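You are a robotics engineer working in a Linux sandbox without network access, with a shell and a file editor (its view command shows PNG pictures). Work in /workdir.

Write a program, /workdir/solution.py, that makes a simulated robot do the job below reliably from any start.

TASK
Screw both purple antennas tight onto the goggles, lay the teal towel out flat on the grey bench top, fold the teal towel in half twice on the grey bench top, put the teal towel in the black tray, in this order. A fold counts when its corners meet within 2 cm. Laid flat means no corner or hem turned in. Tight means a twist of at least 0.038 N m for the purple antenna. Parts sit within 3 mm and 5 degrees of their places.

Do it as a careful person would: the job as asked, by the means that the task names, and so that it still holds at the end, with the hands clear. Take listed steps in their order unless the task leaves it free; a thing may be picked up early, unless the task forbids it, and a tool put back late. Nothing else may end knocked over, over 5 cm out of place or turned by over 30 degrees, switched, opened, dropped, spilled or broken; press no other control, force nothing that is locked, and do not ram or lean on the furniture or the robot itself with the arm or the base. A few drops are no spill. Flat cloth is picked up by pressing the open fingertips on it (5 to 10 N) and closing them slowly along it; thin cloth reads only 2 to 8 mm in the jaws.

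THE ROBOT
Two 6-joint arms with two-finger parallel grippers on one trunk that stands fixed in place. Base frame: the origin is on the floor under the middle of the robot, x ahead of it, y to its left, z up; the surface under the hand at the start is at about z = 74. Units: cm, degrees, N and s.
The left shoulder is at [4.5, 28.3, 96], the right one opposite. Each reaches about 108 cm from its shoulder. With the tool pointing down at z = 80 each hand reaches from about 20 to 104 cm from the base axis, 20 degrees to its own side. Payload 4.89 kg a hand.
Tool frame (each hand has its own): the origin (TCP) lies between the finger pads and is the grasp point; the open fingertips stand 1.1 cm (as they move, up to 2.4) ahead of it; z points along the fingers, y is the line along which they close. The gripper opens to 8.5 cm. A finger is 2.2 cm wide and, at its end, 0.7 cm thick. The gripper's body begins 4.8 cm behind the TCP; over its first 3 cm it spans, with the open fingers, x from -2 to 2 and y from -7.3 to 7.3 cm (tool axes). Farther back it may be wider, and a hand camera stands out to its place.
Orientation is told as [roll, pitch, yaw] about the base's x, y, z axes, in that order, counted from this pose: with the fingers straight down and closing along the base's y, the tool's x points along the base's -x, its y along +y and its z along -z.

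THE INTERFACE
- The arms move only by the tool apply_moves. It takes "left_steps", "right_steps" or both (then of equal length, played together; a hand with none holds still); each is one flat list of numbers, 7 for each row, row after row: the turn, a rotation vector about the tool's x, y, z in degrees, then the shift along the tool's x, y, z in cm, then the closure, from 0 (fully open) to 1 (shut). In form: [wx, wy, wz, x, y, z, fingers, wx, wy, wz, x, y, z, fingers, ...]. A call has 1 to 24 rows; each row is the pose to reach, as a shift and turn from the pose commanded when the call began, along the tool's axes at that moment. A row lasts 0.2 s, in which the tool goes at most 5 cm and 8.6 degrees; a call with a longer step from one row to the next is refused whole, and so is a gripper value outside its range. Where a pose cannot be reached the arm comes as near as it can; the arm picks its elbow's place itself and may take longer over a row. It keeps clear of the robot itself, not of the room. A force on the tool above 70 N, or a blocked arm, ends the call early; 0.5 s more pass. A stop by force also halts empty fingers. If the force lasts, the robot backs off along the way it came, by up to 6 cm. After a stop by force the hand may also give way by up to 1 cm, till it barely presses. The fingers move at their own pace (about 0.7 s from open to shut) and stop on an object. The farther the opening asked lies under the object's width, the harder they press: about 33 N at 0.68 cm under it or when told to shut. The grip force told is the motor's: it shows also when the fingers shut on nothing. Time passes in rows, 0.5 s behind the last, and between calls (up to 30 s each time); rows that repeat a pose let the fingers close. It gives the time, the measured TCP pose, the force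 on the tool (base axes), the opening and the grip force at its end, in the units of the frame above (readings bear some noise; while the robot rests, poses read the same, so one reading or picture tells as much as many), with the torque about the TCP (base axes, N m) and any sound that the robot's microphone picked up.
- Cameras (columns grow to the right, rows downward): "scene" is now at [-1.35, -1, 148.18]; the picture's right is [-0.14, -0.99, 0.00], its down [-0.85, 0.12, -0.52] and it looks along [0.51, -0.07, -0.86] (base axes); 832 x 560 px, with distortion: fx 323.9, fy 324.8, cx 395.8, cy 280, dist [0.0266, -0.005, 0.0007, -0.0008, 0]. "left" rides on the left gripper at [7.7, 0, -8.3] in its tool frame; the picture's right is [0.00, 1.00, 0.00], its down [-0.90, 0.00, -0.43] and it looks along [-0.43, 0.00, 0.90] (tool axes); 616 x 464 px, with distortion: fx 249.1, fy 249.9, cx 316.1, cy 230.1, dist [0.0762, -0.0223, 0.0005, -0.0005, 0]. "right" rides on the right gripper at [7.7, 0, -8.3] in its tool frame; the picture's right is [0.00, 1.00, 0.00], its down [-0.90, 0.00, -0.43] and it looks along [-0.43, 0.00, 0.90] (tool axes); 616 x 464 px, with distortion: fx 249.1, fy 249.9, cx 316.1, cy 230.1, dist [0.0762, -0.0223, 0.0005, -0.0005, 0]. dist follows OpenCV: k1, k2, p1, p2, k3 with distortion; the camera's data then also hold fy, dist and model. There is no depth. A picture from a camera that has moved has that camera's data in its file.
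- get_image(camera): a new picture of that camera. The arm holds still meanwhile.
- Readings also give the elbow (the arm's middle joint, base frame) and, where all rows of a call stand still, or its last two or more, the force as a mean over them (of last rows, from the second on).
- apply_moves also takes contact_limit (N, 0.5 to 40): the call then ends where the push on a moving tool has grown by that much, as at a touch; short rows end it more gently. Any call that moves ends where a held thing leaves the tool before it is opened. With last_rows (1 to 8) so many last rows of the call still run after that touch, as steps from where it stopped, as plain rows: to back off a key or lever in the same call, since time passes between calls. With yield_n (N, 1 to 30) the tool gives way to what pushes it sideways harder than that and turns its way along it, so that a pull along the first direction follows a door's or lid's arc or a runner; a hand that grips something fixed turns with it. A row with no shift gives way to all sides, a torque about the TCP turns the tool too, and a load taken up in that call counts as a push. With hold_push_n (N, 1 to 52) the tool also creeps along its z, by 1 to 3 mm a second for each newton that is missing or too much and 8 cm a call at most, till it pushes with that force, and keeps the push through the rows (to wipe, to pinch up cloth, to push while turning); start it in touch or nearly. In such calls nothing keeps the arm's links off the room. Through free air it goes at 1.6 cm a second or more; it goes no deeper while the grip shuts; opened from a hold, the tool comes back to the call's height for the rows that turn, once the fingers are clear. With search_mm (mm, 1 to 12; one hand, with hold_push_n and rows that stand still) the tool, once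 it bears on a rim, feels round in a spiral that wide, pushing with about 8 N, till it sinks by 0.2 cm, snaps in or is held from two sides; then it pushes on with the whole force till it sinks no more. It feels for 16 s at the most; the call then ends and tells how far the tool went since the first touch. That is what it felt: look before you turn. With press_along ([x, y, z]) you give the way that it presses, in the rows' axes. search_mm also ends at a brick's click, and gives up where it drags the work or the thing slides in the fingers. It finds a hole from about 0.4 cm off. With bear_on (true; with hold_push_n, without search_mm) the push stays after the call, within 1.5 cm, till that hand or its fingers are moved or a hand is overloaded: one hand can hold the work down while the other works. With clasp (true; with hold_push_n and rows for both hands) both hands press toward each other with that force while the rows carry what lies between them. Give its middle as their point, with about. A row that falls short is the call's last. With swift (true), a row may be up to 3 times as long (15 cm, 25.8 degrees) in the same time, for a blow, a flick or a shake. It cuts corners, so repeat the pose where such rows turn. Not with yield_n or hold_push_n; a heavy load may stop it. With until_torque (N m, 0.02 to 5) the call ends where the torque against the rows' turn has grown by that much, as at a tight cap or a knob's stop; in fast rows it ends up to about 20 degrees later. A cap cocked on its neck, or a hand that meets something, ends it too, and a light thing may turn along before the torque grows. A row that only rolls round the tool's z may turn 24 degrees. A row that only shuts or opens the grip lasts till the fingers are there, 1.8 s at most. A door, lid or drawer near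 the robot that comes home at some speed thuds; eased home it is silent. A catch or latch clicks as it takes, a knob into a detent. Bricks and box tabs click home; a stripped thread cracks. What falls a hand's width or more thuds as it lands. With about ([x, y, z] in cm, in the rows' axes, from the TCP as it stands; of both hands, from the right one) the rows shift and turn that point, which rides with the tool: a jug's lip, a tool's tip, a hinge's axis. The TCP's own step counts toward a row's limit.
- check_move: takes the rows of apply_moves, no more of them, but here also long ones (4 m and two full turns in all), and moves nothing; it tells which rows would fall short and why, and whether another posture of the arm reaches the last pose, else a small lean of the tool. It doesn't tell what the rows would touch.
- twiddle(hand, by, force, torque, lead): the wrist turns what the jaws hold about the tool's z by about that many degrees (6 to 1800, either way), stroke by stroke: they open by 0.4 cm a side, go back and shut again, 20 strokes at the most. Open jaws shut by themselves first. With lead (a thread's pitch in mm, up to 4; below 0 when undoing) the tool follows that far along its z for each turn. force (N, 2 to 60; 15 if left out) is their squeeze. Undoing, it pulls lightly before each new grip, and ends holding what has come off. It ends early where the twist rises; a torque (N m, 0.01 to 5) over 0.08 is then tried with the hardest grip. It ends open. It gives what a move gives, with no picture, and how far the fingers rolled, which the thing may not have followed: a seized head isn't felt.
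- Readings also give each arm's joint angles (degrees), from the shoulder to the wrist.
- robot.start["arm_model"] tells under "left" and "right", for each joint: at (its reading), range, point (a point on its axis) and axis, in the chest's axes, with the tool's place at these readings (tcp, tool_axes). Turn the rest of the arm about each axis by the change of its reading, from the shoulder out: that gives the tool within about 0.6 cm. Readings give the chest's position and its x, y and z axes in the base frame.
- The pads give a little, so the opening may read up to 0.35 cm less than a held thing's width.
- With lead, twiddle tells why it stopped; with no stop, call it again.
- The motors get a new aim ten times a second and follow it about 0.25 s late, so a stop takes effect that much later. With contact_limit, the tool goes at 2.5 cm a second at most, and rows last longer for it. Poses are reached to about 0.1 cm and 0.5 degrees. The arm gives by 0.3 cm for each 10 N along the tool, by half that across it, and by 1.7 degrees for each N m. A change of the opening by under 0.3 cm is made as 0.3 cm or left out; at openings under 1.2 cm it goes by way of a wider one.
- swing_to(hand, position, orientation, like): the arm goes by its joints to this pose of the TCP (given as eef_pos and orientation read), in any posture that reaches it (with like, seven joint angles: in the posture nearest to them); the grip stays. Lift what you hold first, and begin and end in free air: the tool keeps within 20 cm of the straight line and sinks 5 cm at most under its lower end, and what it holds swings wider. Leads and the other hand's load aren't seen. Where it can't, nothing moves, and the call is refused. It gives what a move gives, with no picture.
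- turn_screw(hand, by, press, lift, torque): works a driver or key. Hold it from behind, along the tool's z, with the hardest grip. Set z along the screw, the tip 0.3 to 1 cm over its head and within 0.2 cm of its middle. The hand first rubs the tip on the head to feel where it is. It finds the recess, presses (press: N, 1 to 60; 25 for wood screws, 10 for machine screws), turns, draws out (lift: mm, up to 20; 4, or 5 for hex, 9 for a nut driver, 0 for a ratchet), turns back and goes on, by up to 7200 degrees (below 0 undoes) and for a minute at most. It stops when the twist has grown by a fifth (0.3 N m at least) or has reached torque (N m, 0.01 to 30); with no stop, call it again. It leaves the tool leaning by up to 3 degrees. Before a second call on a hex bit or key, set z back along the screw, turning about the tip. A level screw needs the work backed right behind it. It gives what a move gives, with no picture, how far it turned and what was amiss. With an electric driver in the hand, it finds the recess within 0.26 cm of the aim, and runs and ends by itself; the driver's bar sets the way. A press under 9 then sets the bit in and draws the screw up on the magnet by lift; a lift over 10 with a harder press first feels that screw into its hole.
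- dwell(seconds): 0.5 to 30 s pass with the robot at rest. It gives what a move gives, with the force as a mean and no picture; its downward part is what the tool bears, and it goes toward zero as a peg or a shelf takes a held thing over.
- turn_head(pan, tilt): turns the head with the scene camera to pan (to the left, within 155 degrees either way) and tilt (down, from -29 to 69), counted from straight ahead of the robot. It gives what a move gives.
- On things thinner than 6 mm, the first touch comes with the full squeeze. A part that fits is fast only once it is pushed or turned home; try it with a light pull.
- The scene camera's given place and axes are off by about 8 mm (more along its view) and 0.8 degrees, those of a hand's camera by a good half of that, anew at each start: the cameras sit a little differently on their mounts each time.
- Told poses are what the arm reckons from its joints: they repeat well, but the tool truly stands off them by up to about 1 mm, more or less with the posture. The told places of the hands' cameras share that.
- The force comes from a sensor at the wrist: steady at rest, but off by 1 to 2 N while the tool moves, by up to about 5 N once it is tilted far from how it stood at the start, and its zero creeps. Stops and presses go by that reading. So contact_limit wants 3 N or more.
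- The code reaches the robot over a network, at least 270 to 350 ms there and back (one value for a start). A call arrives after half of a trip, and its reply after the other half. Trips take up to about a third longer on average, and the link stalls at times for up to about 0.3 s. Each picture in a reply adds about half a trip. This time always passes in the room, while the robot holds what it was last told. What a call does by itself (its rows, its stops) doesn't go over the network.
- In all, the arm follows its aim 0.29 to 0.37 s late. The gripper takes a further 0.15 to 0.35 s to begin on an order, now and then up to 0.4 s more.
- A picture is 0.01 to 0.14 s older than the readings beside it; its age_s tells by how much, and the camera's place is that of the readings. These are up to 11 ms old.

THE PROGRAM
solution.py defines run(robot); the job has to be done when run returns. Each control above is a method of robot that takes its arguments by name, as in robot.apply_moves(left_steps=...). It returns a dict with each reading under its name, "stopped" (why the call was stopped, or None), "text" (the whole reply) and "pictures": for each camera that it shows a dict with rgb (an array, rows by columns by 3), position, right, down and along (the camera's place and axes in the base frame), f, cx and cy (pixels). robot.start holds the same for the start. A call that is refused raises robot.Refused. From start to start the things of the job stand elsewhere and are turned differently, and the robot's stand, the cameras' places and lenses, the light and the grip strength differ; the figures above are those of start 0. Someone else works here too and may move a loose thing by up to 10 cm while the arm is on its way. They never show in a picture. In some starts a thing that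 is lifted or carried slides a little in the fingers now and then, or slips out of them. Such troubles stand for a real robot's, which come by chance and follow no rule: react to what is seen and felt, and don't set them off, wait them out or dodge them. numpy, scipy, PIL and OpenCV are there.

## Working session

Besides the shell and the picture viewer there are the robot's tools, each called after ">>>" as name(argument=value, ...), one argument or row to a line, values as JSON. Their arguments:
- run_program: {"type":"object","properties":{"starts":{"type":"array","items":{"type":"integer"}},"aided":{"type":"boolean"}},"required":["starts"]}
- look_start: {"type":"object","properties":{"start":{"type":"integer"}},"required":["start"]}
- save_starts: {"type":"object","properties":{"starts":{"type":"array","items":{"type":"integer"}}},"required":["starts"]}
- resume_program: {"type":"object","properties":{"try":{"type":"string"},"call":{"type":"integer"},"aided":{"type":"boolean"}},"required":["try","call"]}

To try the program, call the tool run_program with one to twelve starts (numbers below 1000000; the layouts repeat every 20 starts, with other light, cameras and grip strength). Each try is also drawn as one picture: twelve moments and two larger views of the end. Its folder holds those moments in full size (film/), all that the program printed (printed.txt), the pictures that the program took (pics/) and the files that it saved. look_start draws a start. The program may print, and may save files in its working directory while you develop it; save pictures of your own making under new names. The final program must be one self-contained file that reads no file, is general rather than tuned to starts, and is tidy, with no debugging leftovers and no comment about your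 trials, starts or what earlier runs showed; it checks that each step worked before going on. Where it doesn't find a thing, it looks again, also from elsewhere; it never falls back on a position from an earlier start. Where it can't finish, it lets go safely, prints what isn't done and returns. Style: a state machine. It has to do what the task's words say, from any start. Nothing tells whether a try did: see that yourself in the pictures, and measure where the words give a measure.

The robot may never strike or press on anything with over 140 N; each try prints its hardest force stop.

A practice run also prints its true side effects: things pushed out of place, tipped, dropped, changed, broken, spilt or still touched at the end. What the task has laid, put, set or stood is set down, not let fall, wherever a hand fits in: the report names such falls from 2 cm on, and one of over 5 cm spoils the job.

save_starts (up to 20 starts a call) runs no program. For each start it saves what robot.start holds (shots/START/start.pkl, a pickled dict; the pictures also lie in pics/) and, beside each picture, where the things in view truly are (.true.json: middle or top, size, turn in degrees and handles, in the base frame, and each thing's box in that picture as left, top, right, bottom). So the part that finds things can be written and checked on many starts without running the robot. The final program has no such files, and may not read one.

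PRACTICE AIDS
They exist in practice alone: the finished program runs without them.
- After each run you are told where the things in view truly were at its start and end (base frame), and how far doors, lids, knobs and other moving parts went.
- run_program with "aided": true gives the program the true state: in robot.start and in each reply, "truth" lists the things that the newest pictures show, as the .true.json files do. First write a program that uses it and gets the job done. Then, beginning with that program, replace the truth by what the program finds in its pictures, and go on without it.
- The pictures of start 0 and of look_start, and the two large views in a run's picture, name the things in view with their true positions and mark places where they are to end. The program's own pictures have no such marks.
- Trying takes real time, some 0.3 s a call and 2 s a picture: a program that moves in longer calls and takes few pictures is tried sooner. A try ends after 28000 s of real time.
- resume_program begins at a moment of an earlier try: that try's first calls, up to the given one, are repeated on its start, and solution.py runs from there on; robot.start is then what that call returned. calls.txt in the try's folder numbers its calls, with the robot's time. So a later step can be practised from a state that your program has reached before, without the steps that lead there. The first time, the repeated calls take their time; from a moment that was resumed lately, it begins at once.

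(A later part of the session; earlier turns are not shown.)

```bash
cd /workdir && cat src/g_towel.py dev/e9.py dev/util.py dev/build.sh dev/load.py dev/lg.sh dev/nth.py dev/looks.py dev/mont.py
```

```text
# ---------------------------------------------------------------- handling the towel

class TowelWork:
    """Pinches, hangs, lays, folds and stows the towel in the free lane of the bench."""

    def __init__(self, arms, site):
        self.arms, self.site = arms, site
        self.span, self.yaws = 0.0, {}

    def height(self, clearance):
        """The TCP's height at which shut fingertips stand this far over the bench."""
        return self.site.z + TIP_SHUT + clearance

    def park(self, hand):
        return {hand: Pose(at(self.site.parking[hand], self.site.z + 30), attitude(), JAW_MAX)}

    def look(self, place, height=38.0):
        """See the whole towel from above."""
        for _ in range(3):
            above = self.arms.upright(LEFT, at(place - (3.0, 0.0), self.site.z + height), 0.0, JAW_MAX)
            self.arms.move({LEFT: above, **self.park(RIGHT)})
            towel = Towel(self.arms.view(LEFT), self.site.z + CLOTH)
            if towel.whole and norm(towel.middle - place) < 12.0:
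                break
            place = towel.middle
        log("LOOK", towel.middle.round(1), tw(self.arms))  # dev
        return towel

    def holds(self, hand):
        return self.arms.aim[hand].opening < 0.1 < self.arms.width(hand)

    def confirm(self, hands):
        if not all(self.holds(hand) for hand in hands):
            raise Setback("the towel is not in the fingers")

    def pinch(self, corners, yaws, bite, layers=1):
        """Look at each corner from close by, press the open fingers down beside it and shut them."""
        arms, opening = self.arms, min(2 * bite + 3.6, JAW_MAX)

        def poses(z):
            return {hand: Pose(at(corner.tip + bite * corner.inward, z), attitude(yaws[hand]), opening)
                    for hand, corner in corners.items()}

        arms.move({hand: arms.upright(hand, pose.position, yaws[hand], opening)
                   for hand, pose in poses(self.site.z + 13).items()})
        corners = {hand: Towel(arms.view(hand), self.site.z + layers * CLOTH).corner_near(corner)
                   for hand, corner in corners.items()}
        floor = self.site.z + tip_length(opening)
        arms.move({hand: [high, low] for (hand, high), low
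                   in zip(poses(floor + 5).items(), poses(floor + 0.6 + layers * CLOTH).values())}, step=3.0)
        arms.play({hand: [arms.aim[hand]] * (4 + layers) for hand in corners}, hold_push_n=7)
        stopped = arms.jaws(dict.fromkeys(corners, 0.0), rows=8, hold_push_n=7)
        for _ in range(3):
            if stopped:
                stopped = arms.jaws(dict.fromkeys(corners, 0.0), hold_push_n=7)
        arms.move({hand: arms.aim[hand].but(shift=2.5 * UP) for hand in corners})
        log("PINCH", [(h, c.tip.round(1), arms.width(h)) for h, c in corners.items()], "t", arms.reading["t"], tw(arms))  # dev
        self.confirm(corners)
        return corners

    def release(self, hands):
        self.arms.jaws(dict.fromkeys(hands, 4.5), rows=3)
        self.arms.move({hand: self.arms.aim[hand].but(shift=12 * UP) for hand in hands})

    def link_hands(self, span):
        """From now on both hands keep this span and turn with the line between them."""
        line = self.line()[1]
        self.span, self.yaws = span, {hand: self.arms.yaw(hand) - line for hand in HANDS}

    def line(self):
        """The middle between the hands, the azimuth from the right to the left one, and their span."""
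        left, right = (self.arms.aim[hand].position for hand in HANDS)
        return (left + right) / 2, azimuth(left - right), norm((left - right)[:2])

    def carry(self, stations, step=3.5):
        """Lead the linked hands through stations: their middle (x, y), their clearance, their line's azimuth."""
        middle, line, _ = self.line()
        last, goals = np.append(middle, line), {hand: [] for hand in HANDS}
        for place, clearance, line in stations:
            station = np.array([*place, self.height(clearance), last[3] + wrap(line - last[3])])
            for q in np.linspace(last, station, 2 + int(abs(station[3] - last[3]) / 15))[1:]:
                for hand in HANDS:
                    position = q[:3] + at(SIDE[hand] * self.span / 2 * heading(q[3]), 0.0)
                    goals[hand].append(self.arms.upright(hand, position, q[3] + self.yaws[hand], 0.0))
            last = station
        self.arms.move(goals, step)
        self.confirm(HANDS)

    def take_edge(self, corners, bite, layers, later_middle):
        """Pinch two corners that will hang side by side, the right hand's on the right."""
        turning = wrap(90.0 - azimuth(corners[LEFT].tip - corners[RIGHT].tip))
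        half = norm(corners[LEFT].tip - corners[RIGHT].tip) / 2
        yaws = {}
        for hand, corner in corners.items():
            later = later_middle + (0.0, SIDE[hand] * half)
            yaws[hand] = azimuth(corner.inward)
            if abs(self.arms.wrist_turn(hand, later, yaws[hand] + turning)) > 110:
                yaws[hand] = self.arms.easier_yaw(hand, corner.tip, yaws[hand], later, turning)
        self.pinch(corners, yaws, bite, layers)
        self.link_hands(self.line()[2])

    # Spreading.

    def free_corner(self, towel):
        """The most corner-like tip of a heap that the left hand can take without touching anything else."""
        def merit(corner):
            return min(self.site.clearance(corner.tip), 12.0) - abs(corner.angle - 85.0) / 15.0

        corners = [corner for corner in towel.corners()
                   if self.arms.reaches(LEFT, at(corner.tip, self.height(3.0))) and self.site.clearance(corner.tip) > 5.0]
        if not corners:
            raise Setback("no corner of the towel can be reached")
        return max(corners, key=merit)

    def draw_out(self, corner):
        """Hang the towel from a corner and lay it along the lane; the far end is a corner. Returns that end."""
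        arms, site = self.arms, self.site
        start = np.array([site.near + 9.0, site.right - 3.0])
        turning = wrap(-90.0 - azimuth(corner.inward))
        yaw = arms.easier_yaw(LEFT, corner.tip, azimuth(corner.inward), start + (0.0, 30.0), turning)
        corner = self.pinch({LEFT: corner}, {LEFT: yaw}, bite=1.5, layers=2)[LEFT]
        yaw_laid = yaw + turning
        arms.move({LEFT: [arms.upright(LEFT, at(corner.tip + (0.0, 4.0), self.height(24.0)), yaw, 0.0),
                          arms.upright(LEFT, at(start, self.height(55.0)), yaw_laid, 0.0)]})
        self.confirm([LEFT])
        arms.move({LEFT: [arms.upright(LEFT, at(start + (0.0, run), self.height(clearance)), yaw_laid, 0.0)
                          for run, clearance in ((12.0, 47.0), (52.0, 8.0), (59.0, 2.0))]}, step=4.0)
        self.confirm([LEFT])
        arms.move({RIGHT: arms.upright(RIGHT, at(start + (0.0, 9.0), site.z + 24.0), 90.0, JAW_MAX)})
        towel, held = Towel(arms.view(RIGHT), site.z + CLOTH), arms.aim[LEFT].position[:2]
        tail = max(towel.corners(), key=lambda c: norm(c.tip - held), default=None)
        if tail is None:
            raise Setback("the towel's far end is not in view")
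        log("TAIL", tail.tip.round(1), "%.0f %.0f len %.1f" % (tail.angle, azimuth(tail.inward), norm(tail.tip - held)), tw(arms))  # dev
        return tail, norm(tail.tip - held)

    def lay_diagonal(self, tail):
        """With one corner in the left hand, take the opposite one and lay the towel out between them."""
        arms, site = self.arms, self.site
        self.pinch({RIGHT: tail}, {RIGHT: azimuth(tail.inward)}, bite=1.2)
        self.link_hands(min(self.line()[2] + 0.5, np.hypot(TOWEL_LONG, TOWEL_SHORT) - 2.0))
        end = np.array([site.near + 1.0, site.right])
        line = next((line for line in range(90, 55, -5)
                     if arms.reaches(RIGHT, at(end + (TOWEL_SHORT + 1) * heading(line - 56), self.height(2.0)))), 60)
        middle, back = end + self.span / 2 * heading(line), heading(line - 90)
        self.carry([(middle + 16 * back, 27.0, line), (middle + 32 * back, 25.0, line)], step=4.5)
        self.carry([(middle + run * back, clearance, line) for run, clearance in ((25, 19), (6, 4), (0, 0.7))])
        self.release(HANDS)

    def lay_flat(self, first, second):
        """Hang the towel from the corners of a long hem and draw it onto the bench."""
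        site = self.site
        outward = first.tip[1] < second.tip[1]
        corners = {RIGHT: first, LEFT: second} if outward else {LEFT: first, RIGHT: second}
        way = np.array([1.0 if outward else -1.0, 0.0])
        end = np.array([site.near, site.right]) + (TOWEL_SHORT if outward else 1.0, TOWEL_LONG / 2)
        start = end - (TOWEL_SHORT + 9) * way
        self.take_edge(corners, 1.0 if min(first.angle, second.angle) > 80 else 1.4, 1, start)
        middle, line, _ = self.line()
        self.carry([(middle[:2], 12.0, line), (start + 8 * way, TOWEL_SHORT + 6, 90), (start, TOWEL_SHORT + 2, 90)], step=4.5)
        self.carry([(start + 12 * way, TOWEL_SHORT - 4, 90), (end - 5 * way, 4.0, 90), (end, 0.5, 90)], step=3.0)
        self.release(HANDS)

    # Folding and stowing.

    def fold(self, frame, length, layers):
        """Lift the right-hand side of this length, lay half of the towel down and the other half back on it."""
        arms, site = self.arms, self.site
        sides = [k for k in range(4) if abs(sides_of(frame)[k - 1] - length) < 3.5]
        k = min(sides, key=lambda k: frame[k, 1] + frame[(k + 1) % 4, 1])
        width = sides_of(frame)[k]
        start = np.array([site.near - 4.0, site.right + width / 2])
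        ahead, bite = np.array([1.0, 0.0]), 0.9 * layers
        self.take_edge({LEFT: corner_of(frame, k), RIGHT: corner_of(frame, k + 1)}, bite, layers, start)
        middle, line, _ = self.line()
        self.carry([(middle[:2] + 3 * heading(line - 90), 14.0, line), (start + 6 * ahead, length + 4, 90),
                    (start, length + 2, 90)], step=4.5)
        self.carry([(start + 12 * ahead, length - 4, 90), (start + (length / 2 + 10) * ahead, length / 2 - 2, 90),
                    (start + 13 * ahead, 6.5, 90)], step=3.0)
        goals, tips = {}, {}
        for hand in HANDS:
            expected = Corner(start + (7.0, SIDE[hand] * width / 2), (1.0, -SIDE[hand]))
            tips[hand] = Towel(arms.view(hand), site.z + layers * CLOTH).corner_near(expected, within=5.5).tip
            goal = tips[hand] + bite * expected.inward
            goals[hand] = [arms.aim[hand].but(at(goal + back * ahead, self.height(clearance + layers * CLOTH)))
                           for back, clearance in ((1.5, 1.8), (0.0, 0.5))]
        log("UNDER", tips, tw(arms))  # dev
        arms.move(goals, step=1.5)
        log("PLACED", [arms.measured(h).position for h in HANDS], tw(arms))  # dev
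        self.confirm(HANDS)
        self.release(HANDS)
        return tips[LEFT]

    def stow(self, frame, open_corner):
        """Carry the folded towel by the corner where its four corners meet and draw it into the tray."""
        arms, site = self.arms, self.site
        k = int(np.argmin(np.linalg.norm(frame - open_corner, axis=1)))
        corner, diagonal = corner_of(frame, k), frame[(k + 2) % 4] - frame[k]
        long_side = max((frame[(k + 1) % 4] - frame[k], frame[k - 1] - frame[k]), key=norm)
        if VAR % 3:  # dev
            corner = Corner(frame[k] + (diagonal - long_side) / 2, long_side); diagonal = long_side  # dev
        turning = wrap(site.tray_heading - azimuth(long_side))
        trail = heading(azimuth(diagonal) + turning)
        bite, length = 2.2, norm(diagonal)
        end = site.tray - (length / 2 - bite) * trail
        yaw = arms.easier_yaw(RIGHT, corner.tip, azimuth(corner.inward), end, turning)
        if VAR % 3:  # dev
            bite = 0.8; end = site.tray - (length / 2 - bite) * trail  # dev
            yaw = arms.easier_yaw(RIGHT, corner.tip, azimuth(corner.inward) + (90 if VAR % 3 == 1 else 0), end, turning)  # dev
            arms.move(self.park(LEFT)); pinch(arms, {RIGHT: (corner.tip + bite * corner.inward, yaw)}, 6.5)  # dev
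        else:  # dev
            arms.move(self.park(LEFT))
            self.pinch({RIGHT: corner}, {RIGHT: yaw}, bite, layers=4)
        here, start = arms.aim[RIGHT].position[:2], end + (length + 1) * trail

        def pose(place, clearance, angle):
            return arms.upright(RIGHT, at(place, self.height(clearance)), angle, 0.0)

        arms.move({RIGHT: [pose(here + 0.4 * diagonal, 0.6 * length, yaw), pose(here + 0.6 * diagonal, length + 12, yaw),
                           pose(start, length + 12, yaw + turning), pose(start, length, yaw + turning)]}, step=3.5)
        self.confirm([RIGHT])
        arms.view("scene")  # dev
        arms.move({RIGHT: [pose(start - 6 * trail, length - 5, yaw + turning), pose(end + 3 * trail, 3.5, yaw + turning),
                           pose(end, 1.4, yaw + turning)]}, step=2.5)
        log("STOWED", brief(arms, RIGHT), tw(arms))  # dev
        self.release([RIGHT])
def run(robot):
    global VAR
    A = Arms(robot); s0 = robot.start
    gg = things(s0, "video goggles")[0]["centre"]; VAR = int(abs(gg[0] * 10 + gg[1] * 10)) % 12
    site = TrueSite(s0); W = TowelWork(A, site); log("variant", VAR, site.near, site.right)
    calib(A, LEFT); calib(A, RIGHT)
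    place = np.array(things(s0, "teal towel")[0]["centre"][:2]); stage = 0; lays = 0; fails = 0
    for it in range(12):
        try:
            t = W.look(place); f = t.frame(); sd = np.sort(sides_of(f)); place = np.array([site.near + 15, site.right + 22])
            log("STATE", stage, "t %.0f" % A.reading["t"], "sides", sides_of(f).round(1), "misfit %.1f creased %.1f area %.0f" % (t.misfit(f), t.creased(f), t.area), [round(h[0], 2) for h in t.long_hems()])
            if stage == 1: oc = W.fold(f, TOWEL_SHORT, 2); stage = 2; continue
            if stage == 2:
                W.stow(f, oc); A.move({RIGHT: A.upright(RIGHT, at(site.tray, 100), 0, 8.5)}); A.view(RIGHT); log("END", tw(A)); print("done", VAR); return
            flat = sd[0] > 28.3 and sd[2] > 42.3 and t.misfit(f) < 1.3 and t.creased(f) < 2
            if flat or (lays >= 2 and t.area > 1200): W.fold(f, TOWEL_LONG, 1); stage = 1; continue
            hems = [h for h in t.long_hems() if h[0] > 0.6]
            if hems:
                best = max(hems, key=lambda h: h[0] - 0.01 * (abs(h[1].angle - 90) + abs(h[2].angle - 90)))
                W.lay_flat(best[1], best[2]); lays += 1; continue
            c = W.free_corner(t)
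            for k in range(3):
                c, n = W.draw_out(c)
                if n > 48: break
                W.release([LEFT]); A.move(W.park(RIGHT))
            W.lay_diagonal(c)
        except Setback as e:
            log("SETBACK", e, brief(A, LEFT), brief(A, RIGHT)); A.view("scene"); fails += 1
            if fails > 1 or stage: print("setback", stage, e); return
            hs = [h for h in HANDS if W.holds(h)]
            if hs: A.play(A.paths({h: A.upright(h, at(A.aim[h].position, 78), A.yaw(h), 0) for h in hs}, 4))
            A.jaws(dict.fromkeys(HANDS, 5)); A.play(A.paths({h: A.aim[h].but(at(A.aim[h].position, 95)) for h in HANDS}, 4))

# ---- dev helpers
import pickle, os
def things(r, name):
    return [o for o in r.get("truth", []) if o["name"] == name]
def log(*a):
    with open("log.txt", "a") as f: print(*a, file=f)
def brief(A, h):
    r = A.reading
    return "t %.1f %s %s F %s w %.2f gf %.1f %s" % (r["t"], r[h + "_eef_pos"], r[h + "_orientation"], r[h + "_ft_force"], r[h + "_gripper_width"], r[h + "_grasp_force"], (r["stopped"] or "")[:150])
def tw(A):
    t = things(A.reading, "teal towel")
    return (t[0]["own_corners"], t[0]["lies_open"], t[0]["top_z"]) if t else None
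def calib(A, h):
    A.note(A.robot.dwell(seconds=0.5)); p = A.measured(h)
    A.mount[h], q = fit_mount(A.view(h), p.position, p.axes, A.width(h)); log("mount", h, A.mount[h].round(2), q)
def pinch(A, spots, w=3.5, push=7, rows=8):
    A.move({h: Pose(at(p, 84), attitude(y), w) for h, (p, y) in spots.items()})
    A.move({h: A.aim[h].but(at(p, 74 + tip_length(w) + 1.8)) for h, (p, y) in spots.items()}, step=2.5)
    A.play({h: [A.aim[h]] * 7 for h in spots}, hold_push_n=push)
    if A.jaws(dict.fromkeys(spots, 0), rows, hold_push_n=push): A.jaws(dict.fromkeys(spots, 0), hold_push_n=push)
    for h in spots: log("  closed", brief(A, h))
class TrueSite:
    def __init__(self, s0):
        b = things(s0, "grey bench top")[0]["top"]; self.z = 74.0; pts = []
        for o in things(s0, "video goggles") + things(s0, "antenna holder"):
            u = heading(o["yaw"]); v = heading(o["yaw"] + 90)
            pts += [np.array(o["centre"][:2]) + o["size"][0] / 2 * np.cos(a) * u + o["size"][1] / 2 * np.sin(a) * v for a in np.linspace(0, 6.28, 40)]
        self.obstacles = np.array(pts); self.near = max(b[0] - 34.2 + 3.5, 34.0); self.right = self.obstacles[:, 1].max() + 10
        self.tray = np.array([b[0] - 16, b[1] - 67.8]); self.tray_heading = 0.0
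        self.parking = {LEFT: (42, 50), RIGHT: (45, min(-28, self.right - 35))}
    def clearance(self, p):
        return np.linalg.norm(self.obstacles - p, axis=1).min()
#!/bin/bash
# build.sh experiment.py : library + dev helpers + experiment
cd /workdir; cat src/[a-y]_*.py dev/util.py dev/$1 > solution.py; python3 -m py_compile solution.py; date
import glob, json, sys, os, pickle
import numpy as np, cv2
from PIL import Image
G = {}
for f in sorted(glob.glob('/workdir/src/[a-y]_*.py')): exec(open(f).read(), G)
G['log'] = print
globals().update({k: v for k, v in G.items() if not k.startswith('__')})
def picture(path):
    d = json.load(open(path[:-4] + '.json')); d = d.get('camera', d) if isinstance(d.get('camera'), dict) else d
    d['rgb'] = np.array(Image.open(path).convert('RGB')); return d
def pics(run, s):
    return sorted(f for f in glob.glob(f'/workdir/runs/{run}_start{s}/pics/*.png') if not os.path.basename(f).startswith('000'))
def mounts(run, s):
    m = {}
    for l in open(f'/workdir/runs/{run}_start{s}/log.txt'):
        if l.startswith('mount'): m[l.split()[1]] = np.array(l.split('[')[1].split(']')[0].split(), float)
    return m
def view_of(path):
    run, s = path.split('/runs/')[1].split('/')[0].split('_start'); cam = path[:-4].split('_')[-1]
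    return View(picture(path), mounts(run, s).get(cam))
#!/bin/bash
# lg.sh run start [width]: compact log
sed -e "s/array(//g; s/np.float64(//g; s/the commanded pose.*//; s/, /,/g; s/'//g" /workdir/runs/$1_start$2/log.txt | grep -v "^mount" | cut -c1-${3:-200}
import glob,sys
# nth.py run starts(comma) idx(comma) : paths of the n-th pictures (after the start pictures)
run=sys.argv[1]
for s in sys.argv[2].split(','):
    fs=sorted(f for f in glob.glob(f'/workdir/runs/{run}_start{s}/pics/*.png') if not f.split('/')[-1].startswith('000'))
    for i in sys.argv[3].split(','):
        i=int(i)
        print(fs[i] if -len(fs)<=i<len(fs) else '/workdir/v/black.png')
exec(open('/workdir/dev/load.py').read())
# looks.py run start : list pictures with camera height
for f in pics(sys.argv[1],sys.argv[2]):
    p=picture(f); print(os.path.basename(f)[:-4], int(p['position'][2]), end=' | ')
import cv2,glob,numpy as np,sys,os
# usage: mont.py out cols scale files...
out,cols,sc=sys.argv[1],int(sys.argv[2]),float(sys.argv[3])
ims=[]
for f in sys.argv[4:]:
    im=cv2.imread(f); im=cv2.resize(im,(int(616*sc),int(464*sc)),interpolation=cv2.INTER_AREA)
    cv2.putText(im,(f.split("_start")[-1].split("/")[0]+":" if "_start" in f else "")+os.path.basename(f)[:-4],(3,14),0,0.5,(0,255,255),1); ims.append(im)
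while len(ims)%cols: ims.append(ims[0]*0)
cv2.imwrite(out,np.vstack([np.hstack(ims[i:i+cols]) for i in range(0,len(ims),cols)]))
```

```bash
cd /workdir && for s in 0 7 19; do echo "== $s"; dev/lg.sh 010 $s 230 | head -50; done
```

```text
== 0
variant 8 34.0 7.590941156007315
LOOK [51.3  4.1] ([[45.8,6.1,74.3],[38.9,-5.5,74.7],[64.9,5.4,74.3],[40.1,15.3,75.2]],0.32,81.2)
STATE 0 t 7 sides [24.4 15.8 20.  27.8] misfit 4.2 creased 89.4 area 404 []
PINCH [(left,[64.8, 5.2]),0.6)] t 25.1 ([[45.8,6.1,74.3],[38.9,-5.5,74.7],[64.9,5.1,78.0],[41.6,16.8,76.6]],0.32,81.2)
TAIL [34.7 12. ] 92 69 len 52.3 ([[34.8,11.8,74.3],[40.5,28.5,74.3],[42.8,64.9,77.7],[42.3,45.9,74.3]],0.52,77.8)
PINCH [(right,[34.8,12. ]),0.43)] t 55.0 ([[34.8,12.0,76.6],[40.5,28.5,74.3],[42.9,64.9,77.7],[42.3,45.9,74.3]],0.5,77.8)
LOOK [45.4 33.4] ([[35.2,6.9,74.5],[57.7,23.7,74.3],[33.3,59.6,75.4],[56.6,42.7,75.0]],0.58,76.9)
STATE 0 t 69 sides [53.8 31.3 29.9 19.2] misfit 12.6 creased 41.6 area 717 [0.95,0.47]
STOP stopped in row 2 (left hand): the held thing left the tool; 
STOP stopped in row 1 (left hand): the force on the tool passed its limit at 70 N (the readings are from after the stop); 
PINCH [(right,[57.5,23.8]),0.4),(left,[33.2,60. ]),0.32)] t 86.2 ([[36.2,6.8,74.3],[56.5,24.0,76.4],[33.3,59.5,77.9],[56.2,43.0,75.0]],0.57,78.2)
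LOOK [50.4 28.5] ([[36.2,6.8,74.3],[64.9,8.7,74.3],[65.1,49.8,76.3],[37.2,50.5,74.3]],0.93,76.7)
STATE 0 t 103 sides [29.9 39.4 27.6 43.8] misfit 3.4 creased 7.6 area 1193 [0.57,0.4]
STOP stopped in row 1 (left hand): the held thing left the tool; 
PINCH [(left,[64.4, 8.4]),0.36)] t 120.6 ([[36.7,6.8,74.3],[63.7,9.2,76.4],[65.1,49.8,76.3],[37.1,50.5,74.3]],0.91,78.3)
TAIL [37.9 11.5] 98 96 len 52.3 ([[47.7,48.9,74.3],[43.0,63.5,75.8],[48.3,28.3,74.3],[37.9,11.3,74.5]],0.54,77.6)
PINCH [(right,[37.9,11.6]),0.29)] t 147.5 ([[47.7,48.9,74.3],[43.0,63.6,75.8],[48.3,28.3,74.3],[37.8,12.5,76.5]],0.53,78.3)
LOOK [45.6 32.8] ([[58.0,43.6,74.6],[33.9,58.1,75.6],[56.8,21.9,74.3],[34.8,7.5,75.3]],0.57,76.8)
STATE 0 t 162 sides [19.3 37.2 23.9 50.2] misfit 11.7 creased 28.6 area 718 [0.97,0.35]
STOP stopped in row 2 (right hand): the held thing left the tool; 
PINCH [(right,[34.1, 8.4]),0.4),(left,[58.2,43.7]),0.0)] t 177.7 ([[55.8,42.1,77.2],[34.2,58.1,75.6],[56.2,21.5,74.3],[34.5,9.0,79.3]],0.55,79.4)
SETBACK the towel is not in the fingers t 177.7 [56.88,43.44,78.69] [0.0,0.0,16.0] F [0.0,-0.4,-0.8] w 0.00 gf 26.3  t 177.7 [34.74,9.75,78.66] [0.0,-0.1,65.2] F [-0.2,0.6,-0.4] w 0.40 gf 28.7 
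LOOK [45.1 33. ] ([[57.7,42.7,75.5],[34.3,58.2,75.6],[56.2,21.5,74.3],[33.3,8.5,77.1]],0.57,77.1)
STATE 0 t 186 sides [28.  17.  23.4 48.9] misfit 5.1 creased 36.3 area 718 [0.97,0.35]
STOP stopped in row 3 (right hand): the held thing left the tool; 
PINCH [(right,[33.7, 9.4]),0.4),(left,[58.1,42.9]),0.24)] t 203.6 ([[55.7,42.6,78.3],[34.5,58.1,75.5],[55.6,21.1,74.3],[34.7,8.7,78.7]],0.55,79.6)
STOP stopped in row 13 (left hand): the held thing left the tool; 
SETBACK a move was stopped: stopped in row 13 (left hand): the held thing left the tool; 
== 7
variant 11 34.2 1.8080408421142327
LOOK [57.3 -1.3] ([[54.9,0.9,74.3],[48.9,-10.9,75.0],[63.9,-0.2,74.3],[48.6,9.6,74.3]],0.24,81.3)
STATE 0 t 8 sides [23.3 17.9 20.8  9. ] misfit 3.0 creased 22.1 area 290 []
PINCH [(left,[48.9, 9.6]),0.6)] t 26.7 ([[54.9,0.9,74.3],[48.9,-10.9,75.0],[63.9,-0.2,74.3],[48.7,9.6,76.4]],0.22,81.1)
TAIL [50.2  9. ] 44 91 len 49.3 ([[34.8,24.3,75.4],[49.8,8.2,75.6],[44.8,31.7,74.8],[42.9,59.3,76.0]],0.43,78.3)
STOP stopped in row 2 (right hand): the held thing left the tool; 
PINCH [(right,[50.2, 8.9]),0.33)] t 50.8 ([[34.8,24.0,75.7],[50.2,8.4,77.6],[44.9,31.7,74.8],[42.9,59.3,76.0]],0.43,79.9)
LOOK [45.3 26.6] ([[58.1,16.1,74.3],[32.9,0.9,74.3],[55.5,35.2,74.3],[34.0,51.4,76.1]],0.58,76.8)
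STATE 0 t 67 sides [24.9 38.4 19.2 50.5] misfit 12.2 creased 34.8 area 733 [1.0,0.28]
STOP stopped in row 3 (left hand): the held thing left the tool; 
STOP stopped in row 1 (left hand): the force on the tool passed its limit at 70 N (the readings are from after the stop); 
PINCH [(right,[57.7,16.3]),0.47),(left,[33.2,52.1]),0.25)] t 85.4 ([[57.5,16.6,76.5],[35.1,0.3,74.3],[55.5,35.2,74.3],[33.3,51.1,78.8]],0.57,79.5)
LOOK [50.9 23.6] ([[64.9,3.4,74.3],[36.1,1.5,74.3],[41.2,44.0,74.3],[66.1,44.1,74.4]],0.93,76.7)
STATE 0 t 103 sides [29.5 40.5 28.9 43.9] misfit 2.8 creased 2.5 area 1212 [0.23]
PINCH [(left,[66.3,44.1]),0.4)] t 118.5 ([[65.1,3.2,74.3],[35.9,1.7,74.3],[38.3,45.3,74.3],[66.5,43.8,77.0]],0.94,77.3)
TAIL [49.6  7.7] 94 100 len 50.5 ([[44.7,30.5,74.3],[49.6,7.2,74.4],[34.7,33.5,74.6],[43.3,58.8,76.5]],0.52,77.6)
PINCH [(right,[49.6, 7.6]),0.65)] t 150.0 ([[44.7,30.5,74.3],[49.6,7.7,77.6],[34.7,33.6,74.6],[43.3,58.8,76.5]],0.49,78.9)
LOOK [43.8 27.1] ([[56.5,15.9,74.3],[30.8,2.5,74.6],[56.3,35.6,75.0],[33.1,51.5,75.8]],0.57,76.9)
STATE 0 t 165 sides [22.9 26.8 22.  46.7] misfit 3.4 creased 33.1 area 712 [0.9]
STOP stopped in row 3 (left hand): the held thing left the tool; 
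STOP stopped in row 1 (left hand): the force on the tool passed its limit at 70 N (the readings are from after the stop); 
PINCH [(right,[56.2,16.1]),0.45),(left,[32.5,51.9]),0.25)] t 184.0 ([[55.9,16.3,76.6],[32.4,1.7,74.4],[56.2,35.7,74.9],[32.9,51.3,78.2]],0.55,79.5)
LOOK [51.2 24.3] ([[64.9,3.8,74.3],[36.0,2.0,74.3],[40.5,45.3,74.3],[66.2,44.1,75.1]],0.91,76.3)
STATE 0 t 201 sides [29.4 39.5 27.  44.5] misfit 1.8 creased 8.8 area 1172 [0.68]
PINCH [(left,[40.7,44.8]),0.65),(right,[36.3, 2.3]),0.25)] t 224.2 ([[64.2,2.6,74.3],[37.5,3.7,76.5],[39.4,46.6,75.9],[65.2,45.0,75.1]],0.86,78.4)
LOOK [47.9 25.9] ([[63.5,4.1,74.3],[34.1,3.8,74.3],[31.4,45.6,74.3],[58.9,47.4,75.2]],0.95,75.9)
STATE 0 t 242 sides [40.7 29.8 43.2 27.8] misfit 1.8 creased 3.5 area 1213 [0.82,0.78]
PINCH [(left,[34.4, 4. ]),0.2),(right,[63.3, 4.5]),0.45)] t 260.6 ([[63.2,4.8,76.5],[35.0,4.9,76.9],[31.4,45.6,74.3],[59.4,47.1,75.1]],0.89,77.9)
UNDER {left: [37.43807408,29.58226168]),right: [41.96583672, 0.95881389])} ([[42.9,2.5,80.8],[43.2,30.4,80.9],[37.1,29.8,74.4],[42.0,0.4,74.3]],0.53,81.4)
PLACED [[38.02,28.92,77.  ]),[42.7 , 1.57,77.  ])] ([[42.3,1.2,75.1],[38.1,28.8,75.3],[36.9,29.7,74.3],[41.6,0.4,74.3]],0.51,76.3)
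LOOK [50.3 16.5] ([[43.0,1.1,75.0],[38.2,29.0,75.0],[37.0,29.7,74.4],[41.6,0.4,74.5]],0.51,76.6)
STATE 1 t 281 sides [29.2 22.1 29.6 22.2] misfit 0.6 creased 7.4 area 649 []
PINCH [(left,[41.7, 0.8]),0.47),(right,[62.9, 3.5]),0.72)] t 298.2 ([[42.6,2.1,78.1],[38.1,28.5,74.9],[37.1,28.6,74.4],[41.9,1.1,76.5]],0.45,79.1)
SETBACK a corner of the towel is not where it was t 307.8 [43.26,22.24,82.68] [0.0,0.1,-43.6] F [0.2,-1.1,0.0] w 0.40 gf 23.7  t 307.8 [43.23,3.51,82.68] [0.3,-0.2,46.0] F [0.2,1.3,0.8] w 0.60 gf 13.5 
== 19
variant 10 44.2 11.882746604620156
LOOK [63.  18.1] ([[60.7,19.0,74.3],[54.9,6.8,74.7],[67.4,7.8,78.3],[57.8,31.1,74.3]],0.23,81.0)
STATE 0 t 8 sides [17.2 16.6 16.4 25.8] misfit 5.3 creased 57.9 area 300 []
PINCH [(left,[58.3,31.1]),0.4)] t 24.0 ([[60.7,19.0,74.3],[54.9,6.8,74.7],[67.4,7.8,78.2],[58.3,31.3,76.4]],0.22,81.1)
TAIL [60.3 19.7] 51 72 len 48.7 ([[45.4,29.1,74.3],[59.7,19.8,74.8],[53.0,49.9,74.3],[53.1,69.8,75.9]],0.47,78.1)
STOP stopped in row 3 (right hand): the held thing left the tool; 
PINCH [(right,[60.3,19.8]),0.28)] t 49.5 ([[45.4,29.1,74.3],[60.4,19.9,76.7],[53.0,49.9,74.3],[53.1,69.8,75.9]],0.47,80.4)
LOOK [61.  33.7] ([[73.0,13.8,74.3],[43.6,11.6,74.3],[78.9,30.5,74.4],[67.4,55.9,76.0]],0.59,76.9)
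STATE 0 t 64 sides [26.3 36.1 18.7 50.1] misfit 11.9 creased 42.0 area 725 [1.0]
PINCH [(right,[72.9,13.7]),0.4),(left,[67. ,56.7]),0.25)] t 91.0 ([[72.2,14.2,76.6],[43.7,11.4,74.3],[78.8,30.8,74.4],[66.7,55.9,78.5]],0.56,79.5)
LOOK [59.6 34.7] ([[73.2,12.5,74.3],[44.5,12.9,74.3],[47.2,56.6,74.3],[75.4,54.5,74.3]],0.96,75.3)
STATE 0 t 108 sides [29.6 40.8 29.1 43.3] misfit 1.4 creased 0.0 area 1229 [1.0,0.47]
PINCH [(right,[73.5,12.6]),0.4),(left,[75.5,54.4]),0.28)] t 125.0 ([[73.2,12.8,77.4],[45.0,12.8,74.3],[47.1,56.5,74.3],[75.0,53.9,76.4]],0.91,77.6)
LOOK [58.4 33.5] ([[73.6,12.6,75.0],[45.6,11.5,74.3],[44.7,55.1,74.3],[73.6,54.7,74.3]],0.96,75.7)
STATE 0 t 142 sides [29.2 40.6 29.5 43.5] misfit 1.4 creased 3.4 area 1227 [1.0,0.45]
PINCH [(left,[45.5,11.8]),0.2),(right,[73.8,12.9]),0.35)] t 164.6 ([[73.7,13.0,77.5],[46.1,12.3,77.0],[44.5,54.8,74.3],[73.7,54.7,74.3]],0.93,77.9)
SETBACK a corner of the towel is not where it was t 175.1 [53.26,39.93,82.76] [0.2,0.0,-45.0] F [0.2,-0.3,0.5] w 0.20 gf 24.8  t 175.1 [53.24,13.04,82.68] [0.2,0.2,44.8] F [0.5,-0.2,0.3] w 0.33 gf 26.0 
LOOK [60.3 26. ] ([[51.4,13.0,75.8],[51.6,40.9,74.9],[48.3,39.4,74.5],[53.4,10.2,74.5]],0.5,76.7)
STATE 0 t 185 sides [30.7 19.2 29.8 25.1] misfit 1.8 creased 6.4 area 656 []
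PINCH [(left,[71.4,42. ]),0.35)] t 199.8 ([[51.4,12.9,75.7],[52.6,41.0,75.1],[49.3,39.7,74.6],[53.3,10.2,74.5]],0.49,78.6)
TAIL [49.6 31.6] 111 72 len 36.5 ([[53.4,32.4,74.3],[47.6,55.9,74.2],[51.7,55.0,74.3],[49.9,31.3,74.8]],0.34,78.4)
PINCH [(left,[49.3,31.6]),0.53)] t 235.1 ([[50.2,33.2,76.3],[47.6,55.9,74.3],[51.7,55.0,74.3],[49.5,31.8,77.9]],0.3,78.5)
TAIL [51.8 32.4] 91 84 len 35.5 ([[51.2,67.2,75.7],[58.6,48.7,74.3],[55.1,52.8,74.3],[52.9,69.3,76.9]],0.33,77.7)
PINCH [(left,[51.5,32.6]),0.65)] t 276.1 ([[50.4,67.1,76.5],[58.6,48.7,74.3],[55.1,52.8,74.3],[51.3,69.7,74.3]],0.32,79.0)
TAIL [56.4 31.6] 100 91 len 36.4 ([[57.8,34.1,75.1],[47.8,57.5,74.2],[52.9,54.4,74.3],[56.3,31.7,74.7]],0.36,78.2)
PINCH [(right,[56.2,31.8]),0.33)] t 315.4 ([[56.2,34.3,78.2],[47.7,57.6,74.3],[52.8,54.4,74.3],[56.3,32.8,76.3]],0.37,79.0)
SETBACK the towel is not in the fingers t 319.7 [90.48,26.6,101.19] [4.1,2.8,-125.2] F [-1.0,-0.3,-0.3] w 0.00 gf 24.6  t 319.7 [73.13,-3.94,101.0] [0.3,0.5,56.0] F [0.3,0.2,-0.5] w 0.33 gf 26.0 
```

```bash
cd /workdir && ls runs/010_start7 && head -c 3000 runs/010_start7/calls.txt; nproc; free -g
```

```text
calls.txt
film
film.png
log.txt
pics
printed.txt
solution.py
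1 1.2 s dwell
2 2.6 s dwell
3 3.0 s get_image
4 4.7 s dwell
5 5.1 s get_image
6 8.2 s apply_moves
7 8.6 s get_image
8 12.1 s apply_moves
9 12.4 s get_image
10 14.6 s apply_moves
11 16.8 s apply_moves
12 25.6 s apply_moves
13 26.7 s apply_moves
14 30.3 s apply_moves
15 35.6 s apply_moves
16 39.0 s apply_moves
17 39.4 s get_image
18 41.1 s apply_moves
19 41.6 s get_image
20 43.8 s apply_moves
21 45.8 s apply_moves
22 47.6 s apply_moves
23 49.6 s apply_moves
24 50.8 s apply_moves
25 55.0 s apply_moves
26 58.5 s apply_moves
27 60.9 s apply_moves
28 63.4 s apply_moves
29 67.0 s apply_moves
30 67.4 s get_image
31 73.1 s apply_moves
32 73.5 s get_image
33 74.1 s get_image
34 76.3 s apply_moves
35 78.3 s apply_moves
36 80.5 s apply_moves
37 82.0 s apply_moves
38 84.2 s apply_moves
39 85.4 s apply_moves
40 89.2 s apply_moves
41 94.2 s apply_moves
42 97.1 s apply_moves
43 98.7 s apply_moves
44 103.3 s apply_moves
45 103.7 s get_image
46 107.6 s apply_moves
47 108.0 s get_image
48 110.2 s apply_moves
49 112.3 s apply_moves
50 117.4 s apply_moves
51 118.5 s apply_moves
52 124.2 s apply_moves
53 129.4 s apply_moves
54 132.8 s apply_moves
55 133.2 s get_image
56 135.0 s apply_moves
57 135.3 s get_image
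58 137.5 s apply_moves
59 139.5 s apply_moves
60 148.8 s apply_moves
61 150.0 s apply_moves
62 153.9 s apply_moves
63 158.1 s apply_moves
64 160.3 s apply_moves
65 161.9 s apply_moves
66 165.4 s apply_moves
67 165.8 s get_image
68 171.5 s apply_moves
69 171.9 s get_image
70 172.5 s get_image
71 174.7 s apply_moves
72 176.6 s apply_moves
73 179.0 s apply_moves
74 180.5 s apply_moves
75 182.7 s apply_moves
76 184.0 s apply_moves
77 187.8 s apply_moves
78 192.6 s apply_moves
79 195.0 s apply_moves
80 196.6 s apply_moves
81 201.2 s apply_moves
82 201.6 s get_image
83 205.7 s apply_moves
84 206.0 s get_image
85 206.6 s get_image
86 208.8 s apply_moves
87 210.8 s apply_moves
88 222.2 s apply_moves
89 224.2 s apply_moves
90 228.9 s apply_moves
91 234.6 s apply_moves
92 237.8 s apply_moves
93 239.4 s apply_moves
94 242.4 s apply_moves
95 242.8 s get_image
96 247.8 s apply_moves
97 248.2 s get_image
98 248.8 s get_image
99 251.0 s apply_moves
100 252.9 s apply_moves
101 259.2 s apply_moves
102 260.6 s apply_moves
103 265.4 s apply_moves
104 271.0 s apply_moves
105 271.3 s get_image
106 271.9 s get_image
107 274.3 s apply_moves
108 276.7 s apply_moves
109 278.3 s apply_moves
110 281.1 s apply_moves
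111 281.4 s get_image
112 286.4 s apply_moves
113 286.8 s get_image
114 287.4 s get_image
115 289.6 s apply_moves
116 292.5 s apply_moves
117 297.0 s apply_moves
118 298.2 s apply_moves
119 303.6 s apply_moves
120 307.8 s apply_moves
121 308.2 s get_image
122 308.7 s get_image
123 309.3 s get_image
2
               total        used        free      shared  buff/cache   available
Mem:               3           0           3           0           0           3
Swap:              0           0           0
```

```bash
cd /workdir && python3 dev/looks.py 010 7; echo; python3 dev/mont.py v/a.png 3 0.8 $(python3 dev/nth.py 010 7 -10,-9,-8,-7,-6,-5,-4,-3,-2)
```

```text
003_left 114 | 005_right 116 | 008_left 120 | 011_left 95 | 021_right 106 | 024_right 95 | 039_left 120 | 042_right 94 | 043_left 95 | 059_left 120 | 061_left 95 | 073_right 106 | 075_right 95 | 087_left 120 | 090_right 94 | 091_left 95 | 105_left 120 | 108_left 95 | 109_right 95 | 121_left 120 | 124_left 95 | 125_right 95 | 133_left 91 | 134_right 90 | 140_left 120 | 142_left 95 | 143_right 94 | 151_left 91 | 152_right 90 | 153_scene 148 | 
```

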